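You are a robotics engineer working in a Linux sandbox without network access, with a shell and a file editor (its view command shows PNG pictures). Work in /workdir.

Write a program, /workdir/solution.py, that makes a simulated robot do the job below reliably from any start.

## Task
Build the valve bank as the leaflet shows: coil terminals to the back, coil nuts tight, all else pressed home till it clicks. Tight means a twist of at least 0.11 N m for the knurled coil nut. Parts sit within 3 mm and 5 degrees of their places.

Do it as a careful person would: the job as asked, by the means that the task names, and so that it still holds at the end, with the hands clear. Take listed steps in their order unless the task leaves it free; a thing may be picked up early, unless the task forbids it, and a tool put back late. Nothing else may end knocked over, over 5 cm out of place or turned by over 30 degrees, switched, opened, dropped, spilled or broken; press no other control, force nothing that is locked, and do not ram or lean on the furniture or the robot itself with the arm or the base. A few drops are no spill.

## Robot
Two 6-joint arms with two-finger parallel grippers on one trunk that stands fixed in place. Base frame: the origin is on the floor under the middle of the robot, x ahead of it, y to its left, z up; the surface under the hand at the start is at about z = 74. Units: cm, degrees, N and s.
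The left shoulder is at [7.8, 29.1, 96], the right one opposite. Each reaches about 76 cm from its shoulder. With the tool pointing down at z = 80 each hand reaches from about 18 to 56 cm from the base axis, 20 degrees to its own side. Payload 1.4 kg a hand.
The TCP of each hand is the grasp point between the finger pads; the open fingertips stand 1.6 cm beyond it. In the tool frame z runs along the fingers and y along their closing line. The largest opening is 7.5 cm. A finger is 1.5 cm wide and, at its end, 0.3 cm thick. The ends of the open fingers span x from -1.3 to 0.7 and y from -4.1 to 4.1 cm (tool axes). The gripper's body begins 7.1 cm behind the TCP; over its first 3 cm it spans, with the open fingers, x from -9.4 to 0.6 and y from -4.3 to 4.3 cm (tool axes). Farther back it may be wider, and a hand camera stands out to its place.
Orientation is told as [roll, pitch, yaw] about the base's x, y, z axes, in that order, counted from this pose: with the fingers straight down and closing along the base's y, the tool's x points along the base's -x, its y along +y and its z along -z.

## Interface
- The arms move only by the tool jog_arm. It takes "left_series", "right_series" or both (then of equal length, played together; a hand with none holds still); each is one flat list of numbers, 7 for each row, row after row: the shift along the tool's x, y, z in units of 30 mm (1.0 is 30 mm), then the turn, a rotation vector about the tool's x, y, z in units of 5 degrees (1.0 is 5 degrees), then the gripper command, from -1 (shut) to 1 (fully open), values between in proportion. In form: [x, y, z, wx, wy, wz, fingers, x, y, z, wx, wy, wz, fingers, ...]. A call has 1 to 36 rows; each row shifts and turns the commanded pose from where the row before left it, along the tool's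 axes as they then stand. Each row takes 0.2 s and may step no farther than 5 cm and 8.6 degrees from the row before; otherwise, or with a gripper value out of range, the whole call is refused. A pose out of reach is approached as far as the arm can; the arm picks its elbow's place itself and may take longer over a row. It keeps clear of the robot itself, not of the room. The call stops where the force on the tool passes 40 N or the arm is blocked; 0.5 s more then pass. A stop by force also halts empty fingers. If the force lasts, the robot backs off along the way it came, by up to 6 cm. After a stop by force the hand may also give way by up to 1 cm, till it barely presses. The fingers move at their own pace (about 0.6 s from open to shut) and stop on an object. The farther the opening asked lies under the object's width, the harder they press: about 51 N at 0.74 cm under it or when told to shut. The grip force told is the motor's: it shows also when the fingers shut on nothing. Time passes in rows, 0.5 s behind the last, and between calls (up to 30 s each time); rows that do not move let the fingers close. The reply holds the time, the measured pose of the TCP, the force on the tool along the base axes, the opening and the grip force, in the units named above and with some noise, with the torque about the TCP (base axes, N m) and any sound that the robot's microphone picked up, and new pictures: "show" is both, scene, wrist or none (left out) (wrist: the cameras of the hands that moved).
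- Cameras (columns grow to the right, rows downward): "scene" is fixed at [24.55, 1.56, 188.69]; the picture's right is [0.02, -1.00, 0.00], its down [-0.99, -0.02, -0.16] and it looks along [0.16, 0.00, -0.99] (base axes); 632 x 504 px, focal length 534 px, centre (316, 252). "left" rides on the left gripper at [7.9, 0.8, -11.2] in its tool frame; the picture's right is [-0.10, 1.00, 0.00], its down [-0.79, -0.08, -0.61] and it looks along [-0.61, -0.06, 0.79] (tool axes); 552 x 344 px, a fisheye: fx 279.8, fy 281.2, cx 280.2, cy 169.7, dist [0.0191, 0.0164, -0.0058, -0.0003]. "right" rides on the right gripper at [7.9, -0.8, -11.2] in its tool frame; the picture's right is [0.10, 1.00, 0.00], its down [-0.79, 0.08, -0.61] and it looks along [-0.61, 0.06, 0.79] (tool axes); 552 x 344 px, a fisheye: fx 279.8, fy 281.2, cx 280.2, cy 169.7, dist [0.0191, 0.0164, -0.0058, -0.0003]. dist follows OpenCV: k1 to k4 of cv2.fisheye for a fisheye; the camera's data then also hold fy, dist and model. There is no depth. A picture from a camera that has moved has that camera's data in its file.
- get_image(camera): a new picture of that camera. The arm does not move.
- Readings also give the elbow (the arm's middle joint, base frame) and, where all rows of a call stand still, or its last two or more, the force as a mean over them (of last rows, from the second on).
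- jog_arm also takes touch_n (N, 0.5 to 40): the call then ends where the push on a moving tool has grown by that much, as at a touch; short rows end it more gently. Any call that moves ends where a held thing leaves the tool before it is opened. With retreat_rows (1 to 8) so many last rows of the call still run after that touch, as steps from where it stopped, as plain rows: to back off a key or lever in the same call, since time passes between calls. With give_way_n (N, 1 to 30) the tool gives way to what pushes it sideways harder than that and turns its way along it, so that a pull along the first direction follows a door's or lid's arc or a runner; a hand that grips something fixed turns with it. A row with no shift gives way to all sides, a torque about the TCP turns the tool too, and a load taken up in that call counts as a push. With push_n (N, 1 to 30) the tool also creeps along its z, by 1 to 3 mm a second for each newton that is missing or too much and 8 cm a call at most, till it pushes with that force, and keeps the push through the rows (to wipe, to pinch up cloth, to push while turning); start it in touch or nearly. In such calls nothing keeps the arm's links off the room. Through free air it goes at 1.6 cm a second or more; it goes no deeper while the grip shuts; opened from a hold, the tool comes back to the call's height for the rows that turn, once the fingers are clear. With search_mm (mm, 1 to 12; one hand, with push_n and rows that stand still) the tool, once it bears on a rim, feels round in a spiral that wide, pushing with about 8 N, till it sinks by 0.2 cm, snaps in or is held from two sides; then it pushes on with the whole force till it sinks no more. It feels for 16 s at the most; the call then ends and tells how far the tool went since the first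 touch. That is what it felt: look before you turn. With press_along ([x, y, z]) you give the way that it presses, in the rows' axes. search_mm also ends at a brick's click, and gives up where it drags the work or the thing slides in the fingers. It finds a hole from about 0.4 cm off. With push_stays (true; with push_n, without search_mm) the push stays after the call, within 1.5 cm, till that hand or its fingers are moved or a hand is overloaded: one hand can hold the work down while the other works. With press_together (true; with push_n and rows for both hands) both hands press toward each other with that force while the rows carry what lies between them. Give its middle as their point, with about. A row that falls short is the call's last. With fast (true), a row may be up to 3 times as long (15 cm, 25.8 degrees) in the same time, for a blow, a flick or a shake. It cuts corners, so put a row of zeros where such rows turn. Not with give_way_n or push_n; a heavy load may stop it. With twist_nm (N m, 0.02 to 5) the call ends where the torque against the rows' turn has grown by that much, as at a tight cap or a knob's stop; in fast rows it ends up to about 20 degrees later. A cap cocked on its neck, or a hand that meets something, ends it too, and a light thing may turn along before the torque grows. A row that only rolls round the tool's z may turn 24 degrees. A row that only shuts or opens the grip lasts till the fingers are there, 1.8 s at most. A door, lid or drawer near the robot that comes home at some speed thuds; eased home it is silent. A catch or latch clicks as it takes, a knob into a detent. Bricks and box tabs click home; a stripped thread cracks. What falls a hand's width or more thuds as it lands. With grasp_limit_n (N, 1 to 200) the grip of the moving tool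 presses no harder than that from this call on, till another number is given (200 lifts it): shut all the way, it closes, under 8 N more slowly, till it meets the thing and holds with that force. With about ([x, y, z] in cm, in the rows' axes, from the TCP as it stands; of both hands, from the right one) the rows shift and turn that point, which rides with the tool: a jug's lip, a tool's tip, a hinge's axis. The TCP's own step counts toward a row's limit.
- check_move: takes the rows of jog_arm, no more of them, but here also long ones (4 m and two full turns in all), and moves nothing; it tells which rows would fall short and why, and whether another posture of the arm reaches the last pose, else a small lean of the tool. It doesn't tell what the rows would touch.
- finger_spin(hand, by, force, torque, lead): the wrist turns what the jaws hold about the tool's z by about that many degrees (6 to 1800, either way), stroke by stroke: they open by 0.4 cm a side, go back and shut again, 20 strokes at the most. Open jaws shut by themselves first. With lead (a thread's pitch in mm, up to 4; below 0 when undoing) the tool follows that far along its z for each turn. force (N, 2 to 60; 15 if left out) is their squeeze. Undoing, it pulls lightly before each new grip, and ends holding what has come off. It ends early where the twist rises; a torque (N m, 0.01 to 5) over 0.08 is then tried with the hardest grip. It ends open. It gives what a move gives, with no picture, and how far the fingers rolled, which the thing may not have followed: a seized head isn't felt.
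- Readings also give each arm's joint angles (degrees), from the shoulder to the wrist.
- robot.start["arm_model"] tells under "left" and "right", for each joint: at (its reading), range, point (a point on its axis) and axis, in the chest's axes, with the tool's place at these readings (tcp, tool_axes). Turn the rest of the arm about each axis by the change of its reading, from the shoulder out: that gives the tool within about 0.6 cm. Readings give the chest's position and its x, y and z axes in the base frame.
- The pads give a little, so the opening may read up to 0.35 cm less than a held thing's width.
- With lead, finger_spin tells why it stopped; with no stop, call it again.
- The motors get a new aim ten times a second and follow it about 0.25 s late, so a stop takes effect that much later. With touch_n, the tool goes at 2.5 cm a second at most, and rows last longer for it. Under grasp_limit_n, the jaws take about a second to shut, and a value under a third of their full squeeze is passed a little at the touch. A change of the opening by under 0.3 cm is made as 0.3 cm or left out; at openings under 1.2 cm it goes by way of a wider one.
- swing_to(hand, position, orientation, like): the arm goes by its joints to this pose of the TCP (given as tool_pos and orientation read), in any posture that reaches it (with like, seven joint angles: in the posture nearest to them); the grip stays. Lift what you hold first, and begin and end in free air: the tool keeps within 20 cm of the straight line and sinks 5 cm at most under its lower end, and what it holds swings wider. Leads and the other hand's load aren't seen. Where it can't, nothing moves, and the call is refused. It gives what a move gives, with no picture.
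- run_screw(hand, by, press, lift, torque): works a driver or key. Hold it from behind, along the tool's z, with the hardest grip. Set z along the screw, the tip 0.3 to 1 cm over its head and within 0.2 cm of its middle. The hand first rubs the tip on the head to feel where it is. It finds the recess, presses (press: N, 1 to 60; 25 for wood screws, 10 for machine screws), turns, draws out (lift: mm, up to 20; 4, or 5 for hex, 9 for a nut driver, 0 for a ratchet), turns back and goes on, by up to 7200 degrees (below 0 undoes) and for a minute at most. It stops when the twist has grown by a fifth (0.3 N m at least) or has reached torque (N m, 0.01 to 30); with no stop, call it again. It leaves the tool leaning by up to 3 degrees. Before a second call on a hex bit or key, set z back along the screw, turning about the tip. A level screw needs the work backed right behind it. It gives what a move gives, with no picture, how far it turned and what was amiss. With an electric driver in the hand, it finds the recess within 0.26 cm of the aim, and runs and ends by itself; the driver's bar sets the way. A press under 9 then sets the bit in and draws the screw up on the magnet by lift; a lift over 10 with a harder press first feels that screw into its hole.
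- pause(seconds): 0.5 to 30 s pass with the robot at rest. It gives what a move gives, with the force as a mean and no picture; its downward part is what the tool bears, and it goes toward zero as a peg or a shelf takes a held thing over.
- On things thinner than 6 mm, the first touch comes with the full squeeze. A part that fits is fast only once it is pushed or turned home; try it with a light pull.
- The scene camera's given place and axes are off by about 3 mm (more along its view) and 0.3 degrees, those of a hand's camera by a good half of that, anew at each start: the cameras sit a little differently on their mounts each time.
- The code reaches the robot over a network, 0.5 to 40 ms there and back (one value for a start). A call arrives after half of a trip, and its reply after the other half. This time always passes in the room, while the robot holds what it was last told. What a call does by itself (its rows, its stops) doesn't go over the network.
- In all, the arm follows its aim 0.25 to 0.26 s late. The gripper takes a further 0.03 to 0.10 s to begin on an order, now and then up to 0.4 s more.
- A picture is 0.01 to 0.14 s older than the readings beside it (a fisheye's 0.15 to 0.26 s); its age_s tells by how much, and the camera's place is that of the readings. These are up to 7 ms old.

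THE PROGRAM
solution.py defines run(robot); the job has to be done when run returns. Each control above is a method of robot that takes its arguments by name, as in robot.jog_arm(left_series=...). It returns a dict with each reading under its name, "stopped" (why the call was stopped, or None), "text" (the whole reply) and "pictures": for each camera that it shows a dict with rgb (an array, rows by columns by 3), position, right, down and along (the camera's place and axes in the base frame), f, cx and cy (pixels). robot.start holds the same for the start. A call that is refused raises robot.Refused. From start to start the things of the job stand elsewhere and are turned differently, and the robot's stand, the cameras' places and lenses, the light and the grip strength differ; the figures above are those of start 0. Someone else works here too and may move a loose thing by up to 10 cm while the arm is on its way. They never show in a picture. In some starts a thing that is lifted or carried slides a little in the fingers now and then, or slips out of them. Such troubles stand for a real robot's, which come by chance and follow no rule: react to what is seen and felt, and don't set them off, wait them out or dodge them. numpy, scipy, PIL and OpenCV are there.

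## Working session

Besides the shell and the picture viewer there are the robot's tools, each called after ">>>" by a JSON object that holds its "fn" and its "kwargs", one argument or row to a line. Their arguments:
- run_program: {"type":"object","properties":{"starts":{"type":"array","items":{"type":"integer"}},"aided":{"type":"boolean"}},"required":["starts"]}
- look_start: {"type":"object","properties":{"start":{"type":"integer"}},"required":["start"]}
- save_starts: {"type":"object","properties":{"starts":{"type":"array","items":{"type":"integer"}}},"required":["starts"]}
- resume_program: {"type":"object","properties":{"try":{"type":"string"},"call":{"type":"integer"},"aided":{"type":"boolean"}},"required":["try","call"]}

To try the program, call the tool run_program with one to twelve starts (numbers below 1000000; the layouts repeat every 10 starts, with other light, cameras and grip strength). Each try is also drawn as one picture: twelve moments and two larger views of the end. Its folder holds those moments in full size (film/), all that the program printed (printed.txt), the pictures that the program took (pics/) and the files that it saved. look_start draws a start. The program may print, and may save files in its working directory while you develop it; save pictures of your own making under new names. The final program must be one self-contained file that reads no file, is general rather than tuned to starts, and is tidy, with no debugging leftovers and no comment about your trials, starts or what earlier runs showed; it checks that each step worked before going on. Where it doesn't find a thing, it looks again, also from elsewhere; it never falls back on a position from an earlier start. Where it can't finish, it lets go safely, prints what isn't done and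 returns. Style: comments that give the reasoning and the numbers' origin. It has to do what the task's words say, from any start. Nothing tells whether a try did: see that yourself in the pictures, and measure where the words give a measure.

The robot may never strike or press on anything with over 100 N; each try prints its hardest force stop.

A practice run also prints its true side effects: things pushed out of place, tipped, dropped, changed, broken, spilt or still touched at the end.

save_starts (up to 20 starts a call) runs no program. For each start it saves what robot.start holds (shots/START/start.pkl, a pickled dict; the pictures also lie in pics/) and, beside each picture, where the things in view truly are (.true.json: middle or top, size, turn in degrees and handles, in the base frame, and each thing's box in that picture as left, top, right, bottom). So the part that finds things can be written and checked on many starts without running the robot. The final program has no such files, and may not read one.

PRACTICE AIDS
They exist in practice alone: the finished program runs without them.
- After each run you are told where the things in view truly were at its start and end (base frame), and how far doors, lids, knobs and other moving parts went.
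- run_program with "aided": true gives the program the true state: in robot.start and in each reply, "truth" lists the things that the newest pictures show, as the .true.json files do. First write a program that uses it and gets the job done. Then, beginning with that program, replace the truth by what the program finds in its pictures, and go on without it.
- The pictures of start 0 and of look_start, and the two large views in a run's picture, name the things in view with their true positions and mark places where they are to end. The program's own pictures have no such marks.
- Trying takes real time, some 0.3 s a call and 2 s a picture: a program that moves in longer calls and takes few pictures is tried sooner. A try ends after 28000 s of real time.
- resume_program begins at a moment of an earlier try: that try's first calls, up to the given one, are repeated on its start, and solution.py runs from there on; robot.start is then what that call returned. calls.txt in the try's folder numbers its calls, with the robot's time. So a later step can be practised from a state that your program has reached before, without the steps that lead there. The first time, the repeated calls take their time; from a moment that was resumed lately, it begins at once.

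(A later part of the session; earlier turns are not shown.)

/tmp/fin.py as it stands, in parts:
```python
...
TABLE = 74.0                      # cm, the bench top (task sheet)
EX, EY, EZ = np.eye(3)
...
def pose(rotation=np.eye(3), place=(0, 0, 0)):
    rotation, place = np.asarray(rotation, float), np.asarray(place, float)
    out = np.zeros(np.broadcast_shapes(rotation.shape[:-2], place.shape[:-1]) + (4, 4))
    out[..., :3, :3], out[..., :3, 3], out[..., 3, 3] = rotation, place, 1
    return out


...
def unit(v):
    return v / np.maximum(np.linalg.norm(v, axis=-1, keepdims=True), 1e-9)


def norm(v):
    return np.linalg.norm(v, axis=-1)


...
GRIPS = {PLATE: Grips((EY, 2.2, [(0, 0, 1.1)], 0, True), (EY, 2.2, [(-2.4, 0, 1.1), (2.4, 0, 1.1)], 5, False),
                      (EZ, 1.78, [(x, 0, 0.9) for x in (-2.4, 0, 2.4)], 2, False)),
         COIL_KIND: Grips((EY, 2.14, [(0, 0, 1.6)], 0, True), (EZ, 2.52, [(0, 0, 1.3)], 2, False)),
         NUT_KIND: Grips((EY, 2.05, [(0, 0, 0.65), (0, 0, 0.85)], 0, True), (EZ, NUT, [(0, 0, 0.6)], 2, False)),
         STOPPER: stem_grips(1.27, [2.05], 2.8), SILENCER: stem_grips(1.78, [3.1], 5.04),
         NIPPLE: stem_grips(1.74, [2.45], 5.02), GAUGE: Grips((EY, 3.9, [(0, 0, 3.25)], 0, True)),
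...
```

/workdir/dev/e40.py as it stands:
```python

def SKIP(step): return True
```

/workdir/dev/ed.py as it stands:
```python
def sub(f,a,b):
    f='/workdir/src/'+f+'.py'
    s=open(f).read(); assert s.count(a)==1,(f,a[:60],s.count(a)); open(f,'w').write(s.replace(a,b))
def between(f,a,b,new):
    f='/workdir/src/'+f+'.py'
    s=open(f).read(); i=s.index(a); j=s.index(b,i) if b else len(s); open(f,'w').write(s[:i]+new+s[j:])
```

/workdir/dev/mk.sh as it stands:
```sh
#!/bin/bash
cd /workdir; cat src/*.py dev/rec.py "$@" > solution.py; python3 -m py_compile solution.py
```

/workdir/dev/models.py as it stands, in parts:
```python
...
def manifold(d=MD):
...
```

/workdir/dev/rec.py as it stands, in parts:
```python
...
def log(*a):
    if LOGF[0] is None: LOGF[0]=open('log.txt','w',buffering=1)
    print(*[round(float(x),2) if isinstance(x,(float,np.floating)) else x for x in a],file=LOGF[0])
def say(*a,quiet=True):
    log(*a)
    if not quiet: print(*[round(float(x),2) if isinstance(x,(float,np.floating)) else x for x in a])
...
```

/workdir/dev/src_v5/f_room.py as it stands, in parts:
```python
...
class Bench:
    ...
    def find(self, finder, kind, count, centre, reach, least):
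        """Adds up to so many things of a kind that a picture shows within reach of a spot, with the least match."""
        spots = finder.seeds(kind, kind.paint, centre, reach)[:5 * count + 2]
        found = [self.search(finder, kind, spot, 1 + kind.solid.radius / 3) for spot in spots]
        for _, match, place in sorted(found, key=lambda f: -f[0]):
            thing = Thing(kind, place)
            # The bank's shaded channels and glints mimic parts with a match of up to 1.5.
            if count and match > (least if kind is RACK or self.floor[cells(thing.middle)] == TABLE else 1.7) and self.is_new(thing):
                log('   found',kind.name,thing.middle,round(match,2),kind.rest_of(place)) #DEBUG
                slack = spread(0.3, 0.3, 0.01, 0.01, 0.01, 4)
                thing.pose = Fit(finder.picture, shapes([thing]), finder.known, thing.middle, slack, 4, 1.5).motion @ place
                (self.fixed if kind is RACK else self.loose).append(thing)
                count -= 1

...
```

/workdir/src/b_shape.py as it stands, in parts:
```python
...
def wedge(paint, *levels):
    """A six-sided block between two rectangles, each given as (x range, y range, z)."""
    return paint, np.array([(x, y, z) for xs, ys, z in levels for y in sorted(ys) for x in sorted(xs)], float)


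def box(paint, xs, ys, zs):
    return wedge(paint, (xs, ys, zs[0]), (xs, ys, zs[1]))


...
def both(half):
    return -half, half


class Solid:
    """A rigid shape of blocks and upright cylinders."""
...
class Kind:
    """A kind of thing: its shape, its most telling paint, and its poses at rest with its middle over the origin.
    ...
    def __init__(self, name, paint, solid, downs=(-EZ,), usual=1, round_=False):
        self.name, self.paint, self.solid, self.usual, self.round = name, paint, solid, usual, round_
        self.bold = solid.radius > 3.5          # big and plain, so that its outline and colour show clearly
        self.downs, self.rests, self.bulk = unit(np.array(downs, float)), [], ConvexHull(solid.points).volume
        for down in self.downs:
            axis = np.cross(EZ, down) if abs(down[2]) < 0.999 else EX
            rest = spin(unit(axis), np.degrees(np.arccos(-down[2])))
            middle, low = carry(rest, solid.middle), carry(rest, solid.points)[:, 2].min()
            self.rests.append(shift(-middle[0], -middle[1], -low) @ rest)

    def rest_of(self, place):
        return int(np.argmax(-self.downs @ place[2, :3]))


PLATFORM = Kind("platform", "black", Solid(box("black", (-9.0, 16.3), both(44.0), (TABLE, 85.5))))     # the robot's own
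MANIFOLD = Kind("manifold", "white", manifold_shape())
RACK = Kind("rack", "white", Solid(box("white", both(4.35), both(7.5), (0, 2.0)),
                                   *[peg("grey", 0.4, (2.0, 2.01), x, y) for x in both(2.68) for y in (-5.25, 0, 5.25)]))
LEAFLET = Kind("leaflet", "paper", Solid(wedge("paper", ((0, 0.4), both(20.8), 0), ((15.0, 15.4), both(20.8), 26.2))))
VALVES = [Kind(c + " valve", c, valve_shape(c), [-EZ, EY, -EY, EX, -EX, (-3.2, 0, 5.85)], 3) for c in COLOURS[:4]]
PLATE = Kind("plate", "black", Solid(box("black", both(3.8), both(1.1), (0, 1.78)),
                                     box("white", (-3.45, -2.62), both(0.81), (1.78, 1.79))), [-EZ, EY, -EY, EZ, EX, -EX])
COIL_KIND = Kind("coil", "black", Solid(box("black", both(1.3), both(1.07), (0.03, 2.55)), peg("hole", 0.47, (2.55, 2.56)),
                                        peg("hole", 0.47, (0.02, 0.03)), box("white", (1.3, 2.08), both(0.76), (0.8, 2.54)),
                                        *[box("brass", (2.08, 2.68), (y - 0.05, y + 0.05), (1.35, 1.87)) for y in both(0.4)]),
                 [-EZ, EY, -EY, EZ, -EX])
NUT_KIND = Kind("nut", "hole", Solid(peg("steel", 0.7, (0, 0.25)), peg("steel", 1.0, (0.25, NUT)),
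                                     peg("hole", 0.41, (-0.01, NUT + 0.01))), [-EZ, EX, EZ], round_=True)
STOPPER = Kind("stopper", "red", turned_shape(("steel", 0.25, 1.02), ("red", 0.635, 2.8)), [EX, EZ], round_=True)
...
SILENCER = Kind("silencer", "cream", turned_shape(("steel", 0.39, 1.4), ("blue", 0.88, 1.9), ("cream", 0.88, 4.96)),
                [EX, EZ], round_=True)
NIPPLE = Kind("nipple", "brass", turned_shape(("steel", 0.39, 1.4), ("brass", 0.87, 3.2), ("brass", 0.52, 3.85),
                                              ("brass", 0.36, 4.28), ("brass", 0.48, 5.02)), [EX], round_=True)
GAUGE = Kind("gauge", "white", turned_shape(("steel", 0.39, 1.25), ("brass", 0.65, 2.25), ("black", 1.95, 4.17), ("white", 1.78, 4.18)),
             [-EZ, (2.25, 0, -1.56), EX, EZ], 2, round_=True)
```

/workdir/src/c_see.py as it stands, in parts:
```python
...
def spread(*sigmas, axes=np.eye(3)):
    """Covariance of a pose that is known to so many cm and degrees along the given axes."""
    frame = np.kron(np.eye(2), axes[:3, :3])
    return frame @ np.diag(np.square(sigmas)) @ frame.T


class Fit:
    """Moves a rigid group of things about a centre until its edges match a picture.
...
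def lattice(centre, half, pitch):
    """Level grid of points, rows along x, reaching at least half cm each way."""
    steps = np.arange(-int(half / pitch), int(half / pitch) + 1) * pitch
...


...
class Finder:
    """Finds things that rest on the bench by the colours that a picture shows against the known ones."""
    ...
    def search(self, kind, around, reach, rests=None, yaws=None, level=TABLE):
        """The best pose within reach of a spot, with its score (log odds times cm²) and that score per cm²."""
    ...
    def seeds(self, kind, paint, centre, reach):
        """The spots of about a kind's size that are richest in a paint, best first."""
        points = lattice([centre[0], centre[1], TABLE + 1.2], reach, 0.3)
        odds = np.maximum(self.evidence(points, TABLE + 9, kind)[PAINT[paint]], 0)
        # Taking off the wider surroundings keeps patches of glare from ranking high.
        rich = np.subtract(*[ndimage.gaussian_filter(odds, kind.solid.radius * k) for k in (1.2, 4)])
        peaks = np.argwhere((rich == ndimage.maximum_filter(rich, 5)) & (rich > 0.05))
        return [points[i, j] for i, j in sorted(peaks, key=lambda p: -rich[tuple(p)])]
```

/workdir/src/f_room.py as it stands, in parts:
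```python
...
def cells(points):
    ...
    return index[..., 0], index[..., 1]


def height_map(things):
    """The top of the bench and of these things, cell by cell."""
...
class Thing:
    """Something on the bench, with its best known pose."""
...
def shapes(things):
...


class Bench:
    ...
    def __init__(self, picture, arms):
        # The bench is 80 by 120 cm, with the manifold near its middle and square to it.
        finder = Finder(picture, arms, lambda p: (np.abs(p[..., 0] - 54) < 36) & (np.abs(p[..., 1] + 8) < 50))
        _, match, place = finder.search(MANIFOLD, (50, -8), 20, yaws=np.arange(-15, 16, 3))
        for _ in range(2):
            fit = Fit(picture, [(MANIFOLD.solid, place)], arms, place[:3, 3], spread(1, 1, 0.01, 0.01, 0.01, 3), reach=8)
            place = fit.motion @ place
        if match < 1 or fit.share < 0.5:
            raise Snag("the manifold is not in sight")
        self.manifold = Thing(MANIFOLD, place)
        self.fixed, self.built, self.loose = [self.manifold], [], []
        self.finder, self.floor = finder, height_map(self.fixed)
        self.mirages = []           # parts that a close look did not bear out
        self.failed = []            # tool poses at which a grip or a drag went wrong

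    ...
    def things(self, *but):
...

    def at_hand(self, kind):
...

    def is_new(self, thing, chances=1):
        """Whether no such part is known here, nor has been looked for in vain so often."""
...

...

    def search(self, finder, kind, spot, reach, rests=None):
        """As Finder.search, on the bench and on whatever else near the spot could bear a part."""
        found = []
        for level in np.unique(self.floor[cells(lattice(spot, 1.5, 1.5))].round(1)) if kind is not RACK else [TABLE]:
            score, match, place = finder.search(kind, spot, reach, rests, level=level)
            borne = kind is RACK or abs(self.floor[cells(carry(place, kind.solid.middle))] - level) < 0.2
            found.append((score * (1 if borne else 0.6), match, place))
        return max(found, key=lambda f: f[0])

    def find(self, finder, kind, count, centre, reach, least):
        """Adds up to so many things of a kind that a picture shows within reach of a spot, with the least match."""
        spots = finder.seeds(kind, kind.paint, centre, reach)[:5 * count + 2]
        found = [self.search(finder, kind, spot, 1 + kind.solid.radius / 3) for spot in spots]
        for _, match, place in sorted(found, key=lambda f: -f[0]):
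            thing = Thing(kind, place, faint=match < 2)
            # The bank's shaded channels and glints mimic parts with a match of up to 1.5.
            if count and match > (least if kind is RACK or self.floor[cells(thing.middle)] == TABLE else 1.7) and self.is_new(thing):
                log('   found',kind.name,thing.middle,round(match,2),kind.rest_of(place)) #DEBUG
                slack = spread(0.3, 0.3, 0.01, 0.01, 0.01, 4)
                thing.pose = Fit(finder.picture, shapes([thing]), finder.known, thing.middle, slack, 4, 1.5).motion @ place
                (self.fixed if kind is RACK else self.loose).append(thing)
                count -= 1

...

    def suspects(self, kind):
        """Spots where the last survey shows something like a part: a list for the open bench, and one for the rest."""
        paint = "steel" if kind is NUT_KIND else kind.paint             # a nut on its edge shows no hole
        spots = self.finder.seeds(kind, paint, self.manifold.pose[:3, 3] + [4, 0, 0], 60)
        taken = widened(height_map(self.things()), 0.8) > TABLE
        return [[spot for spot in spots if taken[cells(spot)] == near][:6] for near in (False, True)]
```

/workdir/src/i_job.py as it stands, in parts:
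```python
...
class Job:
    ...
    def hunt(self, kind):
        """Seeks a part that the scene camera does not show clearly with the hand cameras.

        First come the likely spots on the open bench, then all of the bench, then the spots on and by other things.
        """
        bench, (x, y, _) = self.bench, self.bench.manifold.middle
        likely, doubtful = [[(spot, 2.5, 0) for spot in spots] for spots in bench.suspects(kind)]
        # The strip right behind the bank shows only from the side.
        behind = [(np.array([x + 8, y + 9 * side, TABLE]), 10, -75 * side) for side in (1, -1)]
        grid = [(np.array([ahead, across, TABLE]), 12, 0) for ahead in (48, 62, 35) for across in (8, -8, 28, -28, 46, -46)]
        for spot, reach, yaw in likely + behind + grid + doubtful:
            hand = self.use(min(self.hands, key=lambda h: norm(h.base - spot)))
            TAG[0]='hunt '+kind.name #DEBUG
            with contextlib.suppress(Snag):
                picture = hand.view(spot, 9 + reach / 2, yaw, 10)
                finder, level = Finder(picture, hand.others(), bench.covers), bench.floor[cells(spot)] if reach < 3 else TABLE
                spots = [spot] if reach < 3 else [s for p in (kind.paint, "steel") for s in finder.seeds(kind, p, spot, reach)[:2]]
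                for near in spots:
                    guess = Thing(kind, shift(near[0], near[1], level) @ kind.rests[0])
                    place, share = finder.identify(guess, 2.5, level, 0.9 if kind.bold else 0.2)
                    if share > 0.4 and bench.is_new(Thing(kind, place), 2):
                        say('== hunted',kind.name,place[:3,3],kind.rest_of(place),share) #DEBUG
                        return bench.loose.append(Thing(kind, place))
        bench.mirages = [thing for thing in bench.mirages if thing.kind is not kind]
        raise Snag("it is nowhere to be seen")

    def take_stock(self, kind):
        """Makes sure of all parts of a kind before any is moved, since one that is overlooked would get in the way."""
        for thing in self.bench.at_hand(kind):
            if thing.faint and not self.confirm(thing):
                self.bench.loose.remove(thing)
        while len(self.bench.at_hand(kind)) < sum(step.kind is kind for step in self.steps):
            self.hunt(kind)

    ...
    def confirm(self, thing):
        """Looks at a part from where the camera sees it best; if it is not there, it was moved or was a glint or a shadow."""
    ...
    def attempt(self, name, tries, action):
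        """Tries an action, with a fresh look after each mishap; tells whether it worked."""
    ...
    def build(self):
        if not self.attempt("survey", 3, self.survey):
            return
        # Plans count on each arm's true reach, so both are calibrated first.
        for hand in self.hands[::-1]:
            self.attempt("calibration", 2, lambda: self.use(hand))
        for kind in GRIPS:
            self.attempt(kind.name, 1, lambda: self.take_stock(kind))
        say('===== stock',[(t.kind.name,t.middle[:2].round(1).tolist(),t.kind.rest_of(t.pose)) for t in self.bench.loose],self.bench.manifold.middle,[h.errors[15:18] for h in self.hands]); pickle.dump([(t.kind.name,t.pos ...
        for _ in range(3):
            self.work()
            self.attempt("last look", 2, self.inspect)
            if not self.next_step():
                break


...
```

View /workdir/v/m.png

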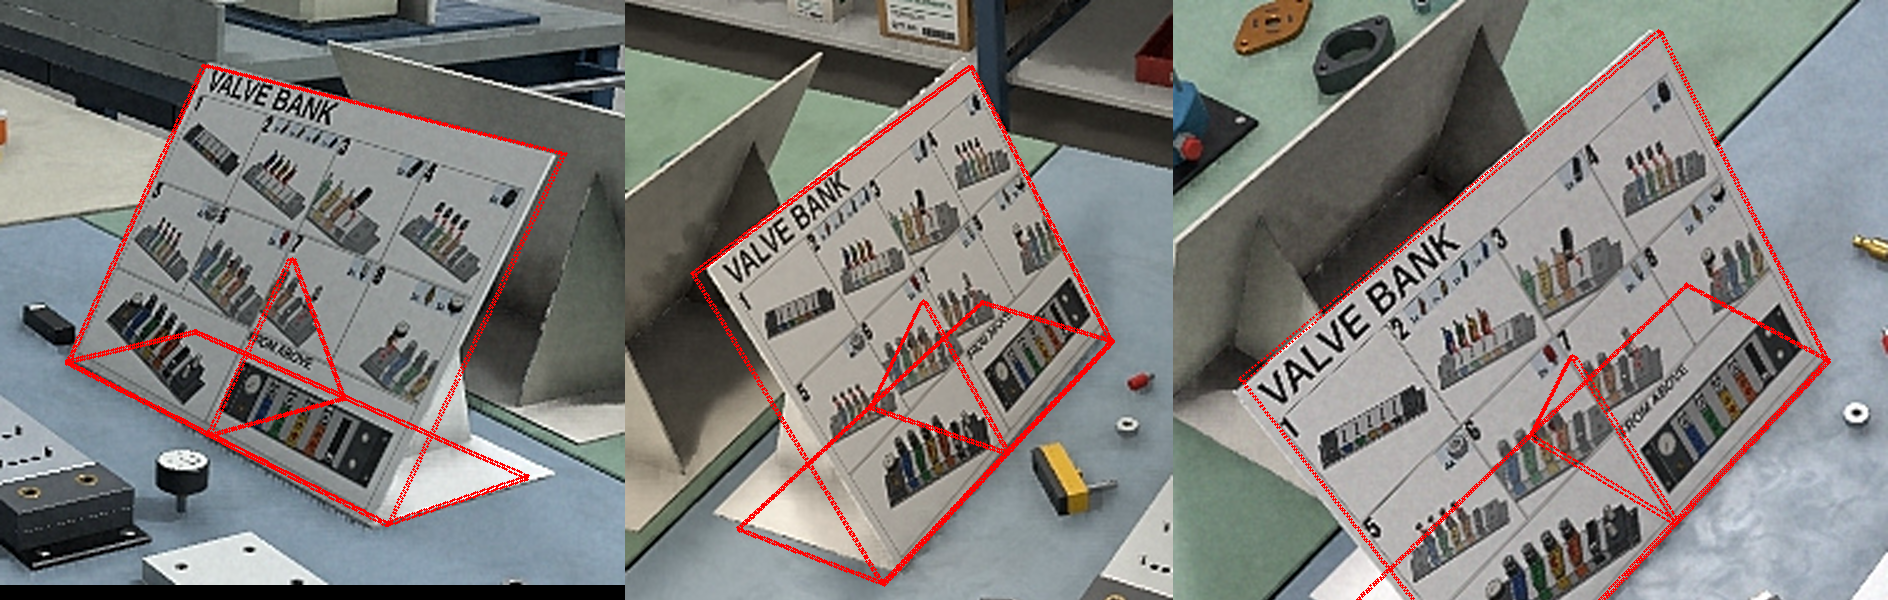

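```bash
cd /workdir; cp -r src dev/src_v6; cat dev/ed.py; PYTHONPATH=dev python3 - <<'EOF'
from ed import *
sub('b_shape','''LEAFLET = Kind("leaflet", "paper", Solid(wedge("paper", ((0, 0.4), both(20.8), 0), ((15.0, 15.4), both(20.8), 26.2))))''',
'''LEAFLET = Kind("leaflet", "paper", Solid(wedge("paper", ((0, 0.4), both(20.8), 0), ((15.0, 15.4), both(20.8), 26.2)),
                                         box("paper", (0, 18.5), both(20.8), (0, 0.2))))''')
sub('b_shape','''             [-EZ, (2.25, 0, -1.56), EX, EZ], 2, round_=True)''','''             [-EZ, (2.25, 0, -1.56), EX, EZ], 2, round_=True)
# Big parts are sought first and nuts last, since a bit of a part that is not known yet may pass for a smaller one.
PARTS = VALVES + [GAUGE, PLATE, COIL_KIND, SILENCER, NIPPLE, STOPPER, NUT_KIND]''')
sub('b_shape','''        self.downs, self.rests, self.bulk = unit(np.array(downs, float)), [], ConvexHull(solid.points).volume''','''        self.downs, self.rests = unit(np.array(downs, float)), []''')
sub('c_see','''        points = lattice([centre[0], centre[1], TABLE + 1.2], reach, 0.3)''','''        points = lattice([centre[0], centre[1], TABLE + (3.6 if kind is GAUGE else 1.2)], reach, 0.3)      # its dial stands high''')
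between('f_room','    def find(self, finder, kind, count','    def suspects(','''    def find(self, kind, count, least):
        """Adds up to so many things of a kind that the last survey's picture shows with the least match."""
        finder, found = self.finder, []
        finder.known = shapes(self.things()) + self.arms
        for spot in finder.seeds(kind, kind.paint, self.centre, 60)[:5 * count + 2] if count else []:
            # A seed's height is known to 0.7 cm, which counts the more, the lower the camera looks.
            ray = spot - finder.eye
            found.append(self.search(kind, spot, 1 + kind.solid.radius / 3 - 0.7 * norm(ray[:2]) / ray[2]))
        for _, match, place in sorted(found, key=lambda f: -f[0]):
            thing = Thing(kind, place, faint=match < 2)
            # The bank's shaded channels and glints mimic parts with a match of up to 1.5.
            if count and match > (least if kind is RACK or self.floor[cells(thing.middle)] == TABLE else 1.7) and self.is_new(thing):
                log('   found',kind.name,thing.middle,round(match,2),kind.rest_of(place)) #DEBUG
                slack = spread(0.3, 0.3, 0.01, 0.01, 0.01, 4)
                thing.pose = Fit(finder.picture, shapes([thing]), finder.known, thing.middle, slack, 4, 1.5).motion @ place
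                (self.fixed if kind is RACK else self.loose).append(thing)
                count -= 1

    def seek(self, wanted, before=()):
        """Finds what is missing of the wanted kinds, clear matches first."""
        for least, kind in itertools.product((1.25, 0.35), filter(wanted.count, PARTS)):
            self.find(kind, wanted.count(kind) - len(self.at_hand(kind)), least)
            # Rather than a faint match, take a part that was seen here before and has not been missed since.
            for thing in before:
                if thing.kind is kind and len(self.at_hand(kind)) < wanted.count(kind) and self.is_new(thing):
                    log('   found',kind.name,thing.middle,'kept',kind.rest_of(thing.pose)) #DEBUG
                    self.loose.append(thing)

    def survey(self, picture, arms, wanted):
        """Finds the leaflet, the rack and the wanted kinds anew."""
        self.finder, self.arms = Finder(picture, shapes([self.manifold] + self.built) + arms, self.covers), arms
        leaflet = self.finder.search(LEAFLET, self.centre + [25, 0, 0], 16, yaws=np.arange(-12, 13, 3))[2]
        before, self.loose = self.loose, []
        self.fixed = [self.manifold, Thing(LEAFLET, leaflet), Thing(PLATFORM, np.eye(4))]
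        self.find(RACK, 1, 0.35)
        self.floor = height_map([t for t in self.fixed + self.built if t.kind in (MANIFOLD, RACK, PLATE, *VALVES)])
        self.seek(wanted, before)

''')
sub('f_room','''    def search(self, finder, kind, spot, reach, rests=None):
        """As Finder.search, on the bench and on whatever else near the spot could bear a part."""
        found = []
        for level in np.unique(self.floor[cells(lattice(spot, 1.5, 1.5))].round(1)) if kind is not RACK else [TABLE]:
            score, match, place = finder.search(kind, spot, reach, rests, level=level)''','''    def search(self, kind, spot, reach):
        """As Finder.search, on the bench and on whatever else near the spot could bear a part."""
        found = []
        for level in np.unique(self.floor[cells(lattice(spot, 1.5, 1.5))].round(1)) if kind is not RACK else [TABLE]:
            score, match, place = self.finder.search(kind, spot, reach, level=level)''')
sub('f_room','''        self.manifold = Thing(MANIFOLD, place)
''','''        self.manifold, self.centre = Thing(MANIFOLD, place), place[:3, 3] + [4, 0, 0]
''')
sub('f_room','''        self.finder, self.floor = finder, height_map(self.fixed)''','''        self.finder, self.arms, self.floor = finder, arms, height_map(self.fixed)''')
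sub('f_room','''        spots = self.finder.seeds(kind, paint, self.manifold.pose[:3, 3] + [4, 0, 0], 60)''','''        self.finder.known = shapes(self.things()) + self.arms
        spots = self.finder.seeds(kind, paint, self.centre, 60)''')
sub('i_job','''        for thing in self.bench.at_hand(kind):
            if thing.faint and not self.confirm(thing):
                self.bench.loose.remove(thing)
        while len(self.bench.at_hand(kind)) < sum(step.kind is kind for step in self.steps):
            self.hunt(kind)''','''        bench, wanted = self.bench, [kind for step in self.steps if step.kind is kind]
        # The bigger parts are settled by now, so the picture is read for this kind once more.
        bench.loose = [thing for thing in bench.loose if thing.kind is not kind]
        bench.seek(wanted)
        for thing in bench.at_hand(kind):
            if thing.faint and not self.confirm(thing):
                bench.loose.remove(thing)
        while len(bench.at_hand(kind)) < len(wanted):
            self.hunt(kind)''')
sub('i_job','''        for kind in GRIPS:
            self.attempt(kind.name''','''        for kind in PARTS:
            self.attempt(kind.name''')
sub('i_job','''                    if share > 0.4 and bench.is_new(Thing(kind, place), 2):
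                        say('== hunted',kind.name,place[:3,3],kind.rest_of(place),share) #DEBUG
                        return bench.loose.append(Thing(kind, place))''','''                    thing = Thing(kind, place)
                    if share > 0.4 and bench.is_new(thing, 2) and (share > 0.6 or self.confirm(thing)):
                        say('== hunted',kind.name,thing.middle,kind.rest_of(thing.pose),share) #DEBUG
                        return bench.loose.append(thing)''')
EOF
grep -n "ConvexHull\|\.bulk\|bench.search\|bench.find" src/*.py; cat dev/s11.py
```

```text
def sub(f,a,b):
    f='/workdir/src/'+f+'.py'
    s=open(f).read(); assert s.count(a)==1,(f,a[:60],s.count(a)); open(f,'w').write(s.replace(a,b))
def between(f,a,b,new):
    f='/workdir/src/'+f+'.py'
    s=open(f).read(); i=s.index(a); j=s.index(b,i) if b else len(s); open(f,'w').write(s[:i]+new+s[j:])
src/a_head.py:9:from scipy.spatial import ConvexHull
# surveys of start shots / runs with arms masked
from sv import *
def check(name,n,P,arms):
    OUT.clear(); t0=time.time()
    try: B=Bench(P,arms)
    except Snag as e: print(name,'FAIL',e); return
    steps=leaflet_steps(); B.survey(P,arms,[s.kind for s in steps])
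    ref=pickle.load(open(f'/workdir/dev/lay{n%10}.pkl','rb')); off=B.manifold.pose[:3,3]-ref[0][1][:3,3]
    K={k.name:k for k in GRIPS}; miss=[]; refs=[Thing(K[a],m) for a,m in ref if a in K]
    for t in refs:
        e=min([norm((u.middle-off-t.middle)[:2]) for u in B.at_hand(t.kind)],default=99)
        if e>1.6: miss.append(f"{t.kind.name} {t.middle[:2].round()}")
    F=[o for o in OUT if 'found' in o[0] and o[1]!='rack']; good=[];bad=[]
    for o in F:
        e=min(norm((o[2]-off-t.middle)[:2]) for t in refs if t.kind.name==o[1])
        (good if e<1.6 else bad).append((float(o[3]),o[1],o[2][:2].round()))
    good.sort(key=lambda g:g[0])
    lf=[m for a,m in ref if a=='leaflet']; le=(B.fixed[1].pose[:2,3]-off[:2]-lf[0][:2,3]) if lf else None
    rk=[m for a,m in ref if a=='rack']; re_=[t.pose[:2,3]-off[:2]-rk[0][:2,3] for t in B.fixed if t.kind is RACK]
    print(name,'off',off[:2],'leaf',le,'rack',re_,'miss',miss,'phantom',[(b[0],b[1],b[2]) for b in bad],'weak',[(g[0],g[1][:4]) for g in good[:4]],round(time.time()-t0),flush=True)
    return B
if __name__=='__main__':
  for a in sys.argv[1:]:
    if a.isdigit():
        n=int(a); F=Fake(n); arms=[s for side in ('left','right') for s in Arm(F,side).silhouette()]
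        check(a,n,Picture(F.start['pictures']['scene']),arms)
    else:
      for d in sorted(glob.glob('/workdir/runs/'+a+'*/rec.pkl')):
        R=pickle.load(open(d,'rb')); n=int(d.split('/')[-2].split('start')[1]); F=Fake(0); arms=[]
        for side in ('left','right'):
            A=Arm(F,side); A.q=PARK*[A.outward,1,1,1,1,1]; arms+=A.silhouette()
        check(d.split('/')[-2],n,pic(R[0]),arms)
```

```bash
cd /workdir; sed -i '/^from scipy.spatial import ConvexHull/d' src/a_head.py; dev/mk.sh dev/e40.py; python3 dev/undef.py solution.py; cd dev; (python3 s11.py 033_ > /tmp/a.txt &  python3 s11.py 029_ 028_ > /tmp/b.txt; wait); cat /tmp/a.txt /tmp/b.txt | cut -c1-330
```

```text
undefined set()
unknown self attrs {'STEP'}
unused set()
033_start13 off [ 0.3 -0.3] leaf [-0.1 -0.9] rack [array([-0. , -0.3])] miss [] phantom [] weak [(1.7, 'plat'), (1.71, 'sile'), (2.0, 'yell'), (2.1, 'sile')] 37
033_start16 off [0.3 1.1] leaf [0.5 0.5] rack [array([ 0.1, -0.2])] miss [] phantom [] weak [(2.05, 'plat'), (2.08, 'gree'), (2.17, 'coil'), (2.2, 'sile')] 34
033_start23 off [-0.1 -1.4] leaf [-0.  -0.4] rack [array([ 0.2, -0.3])] miss ['silencer [ 52. -20.]'] phantom [(0.71, 'silencer', array([80., 25.]))] weak [(1.75, 'sile'), (2.33, 'nipp'), (2.42, 'gaug'), (2.61, 'stop')] 37
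033_start28 off [0.  0.1] leaf [0.5 0.9] rack [array([-0.1, -0.3])] miss ['green valve [46. 34.]', 'orange valve [29. 29.]', 'nut [ 39. -18.]', 'nut [ 70. -56.]'] phantom [(2.11, 'nut', array([57.,  6.])), (1.99, 'nut', array([66., 20.])), (1.03, 'green valve', array([47., 38.]))] weak [(0.97, 'coil'), (1.06, 'blue'), (1.89, 'co
033_start34 off [-0.2  1.4] leaf [-0.   0.5] rack [array([-0.4, -0.1])] miss ['yellow valve [32. 11.]', 'silencer [62. -4.]', 'silencer [ 32. -31.]', 'nut [ 39. -17.]'] phantom [(2.19, 'nut', array([62., -2.]))] weak [(1.32, 'blue'), (1.98, 'gree'), (2.08, 'oran'), (2.21, 'stop')] 29
033_start35 off [-1.4  0.2] leaf [-0.1  0.5] rack [array([-0.1,  0.1])] miss [] phantom [] weak [(1.47, 'plat'), (1.58, 'blue'), (1.59, 'gree'), (1.93, 'yell')] 32
033_start48 off [0.2 0.4] leaf [-0.   0.4] rack [array([-0.2, -0.2])] miss ['orange valve [29. 29.]', 'coil [44. 21.]'] phantom [] weak [(0.9, 'gree'), (1.85, 'sile'), (1.96, 'nipp'), (2.12, 'yell')] 44
033_start49 off [-1.1  0.8] leaf [-0.6  0.5] rack [array([-0.1,  0.3])] miss [] phantom [] weak [(0.86, 'nut'), (1.66, 'sile'), (2.16, 'sile'), (2.19, 'nipp')] 25
029_start10 off [0.4 0. ] leaf [-0.  0.] rack [array([ 0.3, -0.3])] miss [] phantom [] weak [(1.75, 'sile'), (1.83, 'sile'), (2.1, 'oran'), (2.21, 'nipp')] 30
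029_start11 off [ 1.1 -0.5] leaf [0.5 0.5] rack [array([ 0.3, -0.4])] miss [] phantom [] weak [(2.19, 'oran'), (2.2, 'gree'), (2.22, 'sile'), (2.51, 'nipp')] 25
029_start12 off [ 0.3 -0.1] leaf [-0.   0.5] rack [array([ 0.1, -0.2])] miss [] phantom [] weak [(2.0, 'oran'), (2.14, 'plat'), (2.22, 'sile'), (2.24, 'sile')] 26
029_start13 off [ 0.3 -0.3] leaf [-0.1 -0.9] rack [array([-0. , -0.3])] miss [] phantom [] weak [(1.7, 'plat'), (1.72, 'sile'), (2.0, 'yell'), (2.09, 'sile')] 32
029_start16 off [0.3 1.1] leaf [0.5 0.5] rack [array([ 0.1, -0.2])] miss [] phantom [] weak [(2.08, 'plat'), (2.09, 'gree'), (2.18, 'coil'), (2.2, 'sile')] 36
029_start17 off [ 0.3 -1.5] leaf [0.5 0. ] rack [array([ 0.1, -0.2])] miss [] phantom [] weak [(1.12, 'sile'), (1.65, 'sile'), (1.92, 'yell'), (2.02, 'gaug')] 23
029_start18 off [-0.   1.3] leaf [-0.   0.4] rack [array([0.1, 0.1])] miss [] phantom [] weak [(1.73, 'sile'), (1.81, 'sile'), (2.04, 'nipp'), (2.18, 'gaug')] 22
029_start19 off [ 0.1 -0.4] leaf [-0.  0.] rack [array([-0.2,  0.1])] miss [] phantom [] weak [(1.81, 'plat'), (2.1, 'coil'), (2.3, 'blue'), (2.31, 'sile')] 24
028_start0 off [-0.  0.] leaf [-0.  0.] rack [array([ 0., -0.])] miss [] phantom [] weak [(2.04, 'gaug'), (2.06, 'plat'), (2.17, 'sile'), (2.28, 'nipp')] 18
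028_start1 off [-0.  0.] leaf [-0.   0.5] rack [array([ 0., -0.])] miss [] phantom [] weak [(1.93, 'sile'), (2.26, 'sile'), (2.29, 'plat'), (2.32, 'oran')] 25
028_start7 off [-0.  0.] leaf [-0.  0.] rack [array([ 0., -0.])] miss [] phantom [] weak [(2.06, 'yell'), (2.14, 'sile'), (2.29, 'gree'), (2.45, 'gaug')] 26
028_start8 off [-0.  0.] leaf [-0.  -0.1] rack [array([ 0., -0.])] miss [] phantom [] weak [(1.4, 'sile'), (1.86, 'sile'), (1.94, 'gree'), (1.95, 'nipp')] 26
```

```bash
cd /workdir; PYTHONPATH=dev python3 - <<'EOF'
from ed import *
sub('f_room','''            thing = Thing(kind, place, faint=match < 2)
''','''            # True parts mostly match by over 2; seen from less than 35 degrees above the bench, anything may.
            thing = Thing(kind, place, faint=match < 2 or unit(finder.eye - place[:3, 3])[2] < 0.57)
''')
EOF
dev/mk.sh; python3 dev/undef.py solution.py; tail -3 solution.py; cat dev/st.py
```

```text
undefined set()
unknown self attrs {'STEP'}
unused set()


def SKIP(step): return time.time()-T0>4500
# st.py RUN... : per step: sim time, grips (arm lean), offers, taps, snags
import sys,glob,re
for run in sys.argv[1:]:
  for d in sorted(glob.glob('/workdir/runs/'+run+'*')):
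    txt=open(d+'/log.txt').read(); parts=re.split(r'^===== ',txt,flags=re.M); print('##',d.split('/')[-1]); out=[]
    for p in parts:
        L=p.split('\n'); name=re.sub(r' (on|in) the| valve','',re.sub(r'[ 0-9.]+$','',L[0]))[:14] if p is not parts[0] else 'pre'
        s='';last=''
        for l in L:
            if l.startswith('   pick'):
                m=re.search(r' ([LR]) \[.*lean (\S+)',l); last=m[1]+str(int(float(m[2])))
            elif l.startswith('    grasp'): s+=' '+last
            elif l.startswith('      search'): s+='s'
            elif l.startswith('    pressed'): s+='!' if 'True True' in l else '+' if ' True False' in l else 'x'
            elif l.startswith('SNAG'): s+=' <'+re.sub(r"the |part |Snag|[(']",'',l.split('Snag')[-1].split(')')[0])[:14]+'>'
            elif l.startswith('== drag'): s+=' drag'
            elif l.startswith('== block'): s+=' blk'
            elif re.match(r'    look \d+ tap',l): s+='t'
            elif l.startswith('    stroke') and 'turned' in l: s+='.'
        out.append(name+':'+re.sub(r'\.+',lambda m:'('+str(len(m[0]))+')',s))
    print(' | '.join(out))
```

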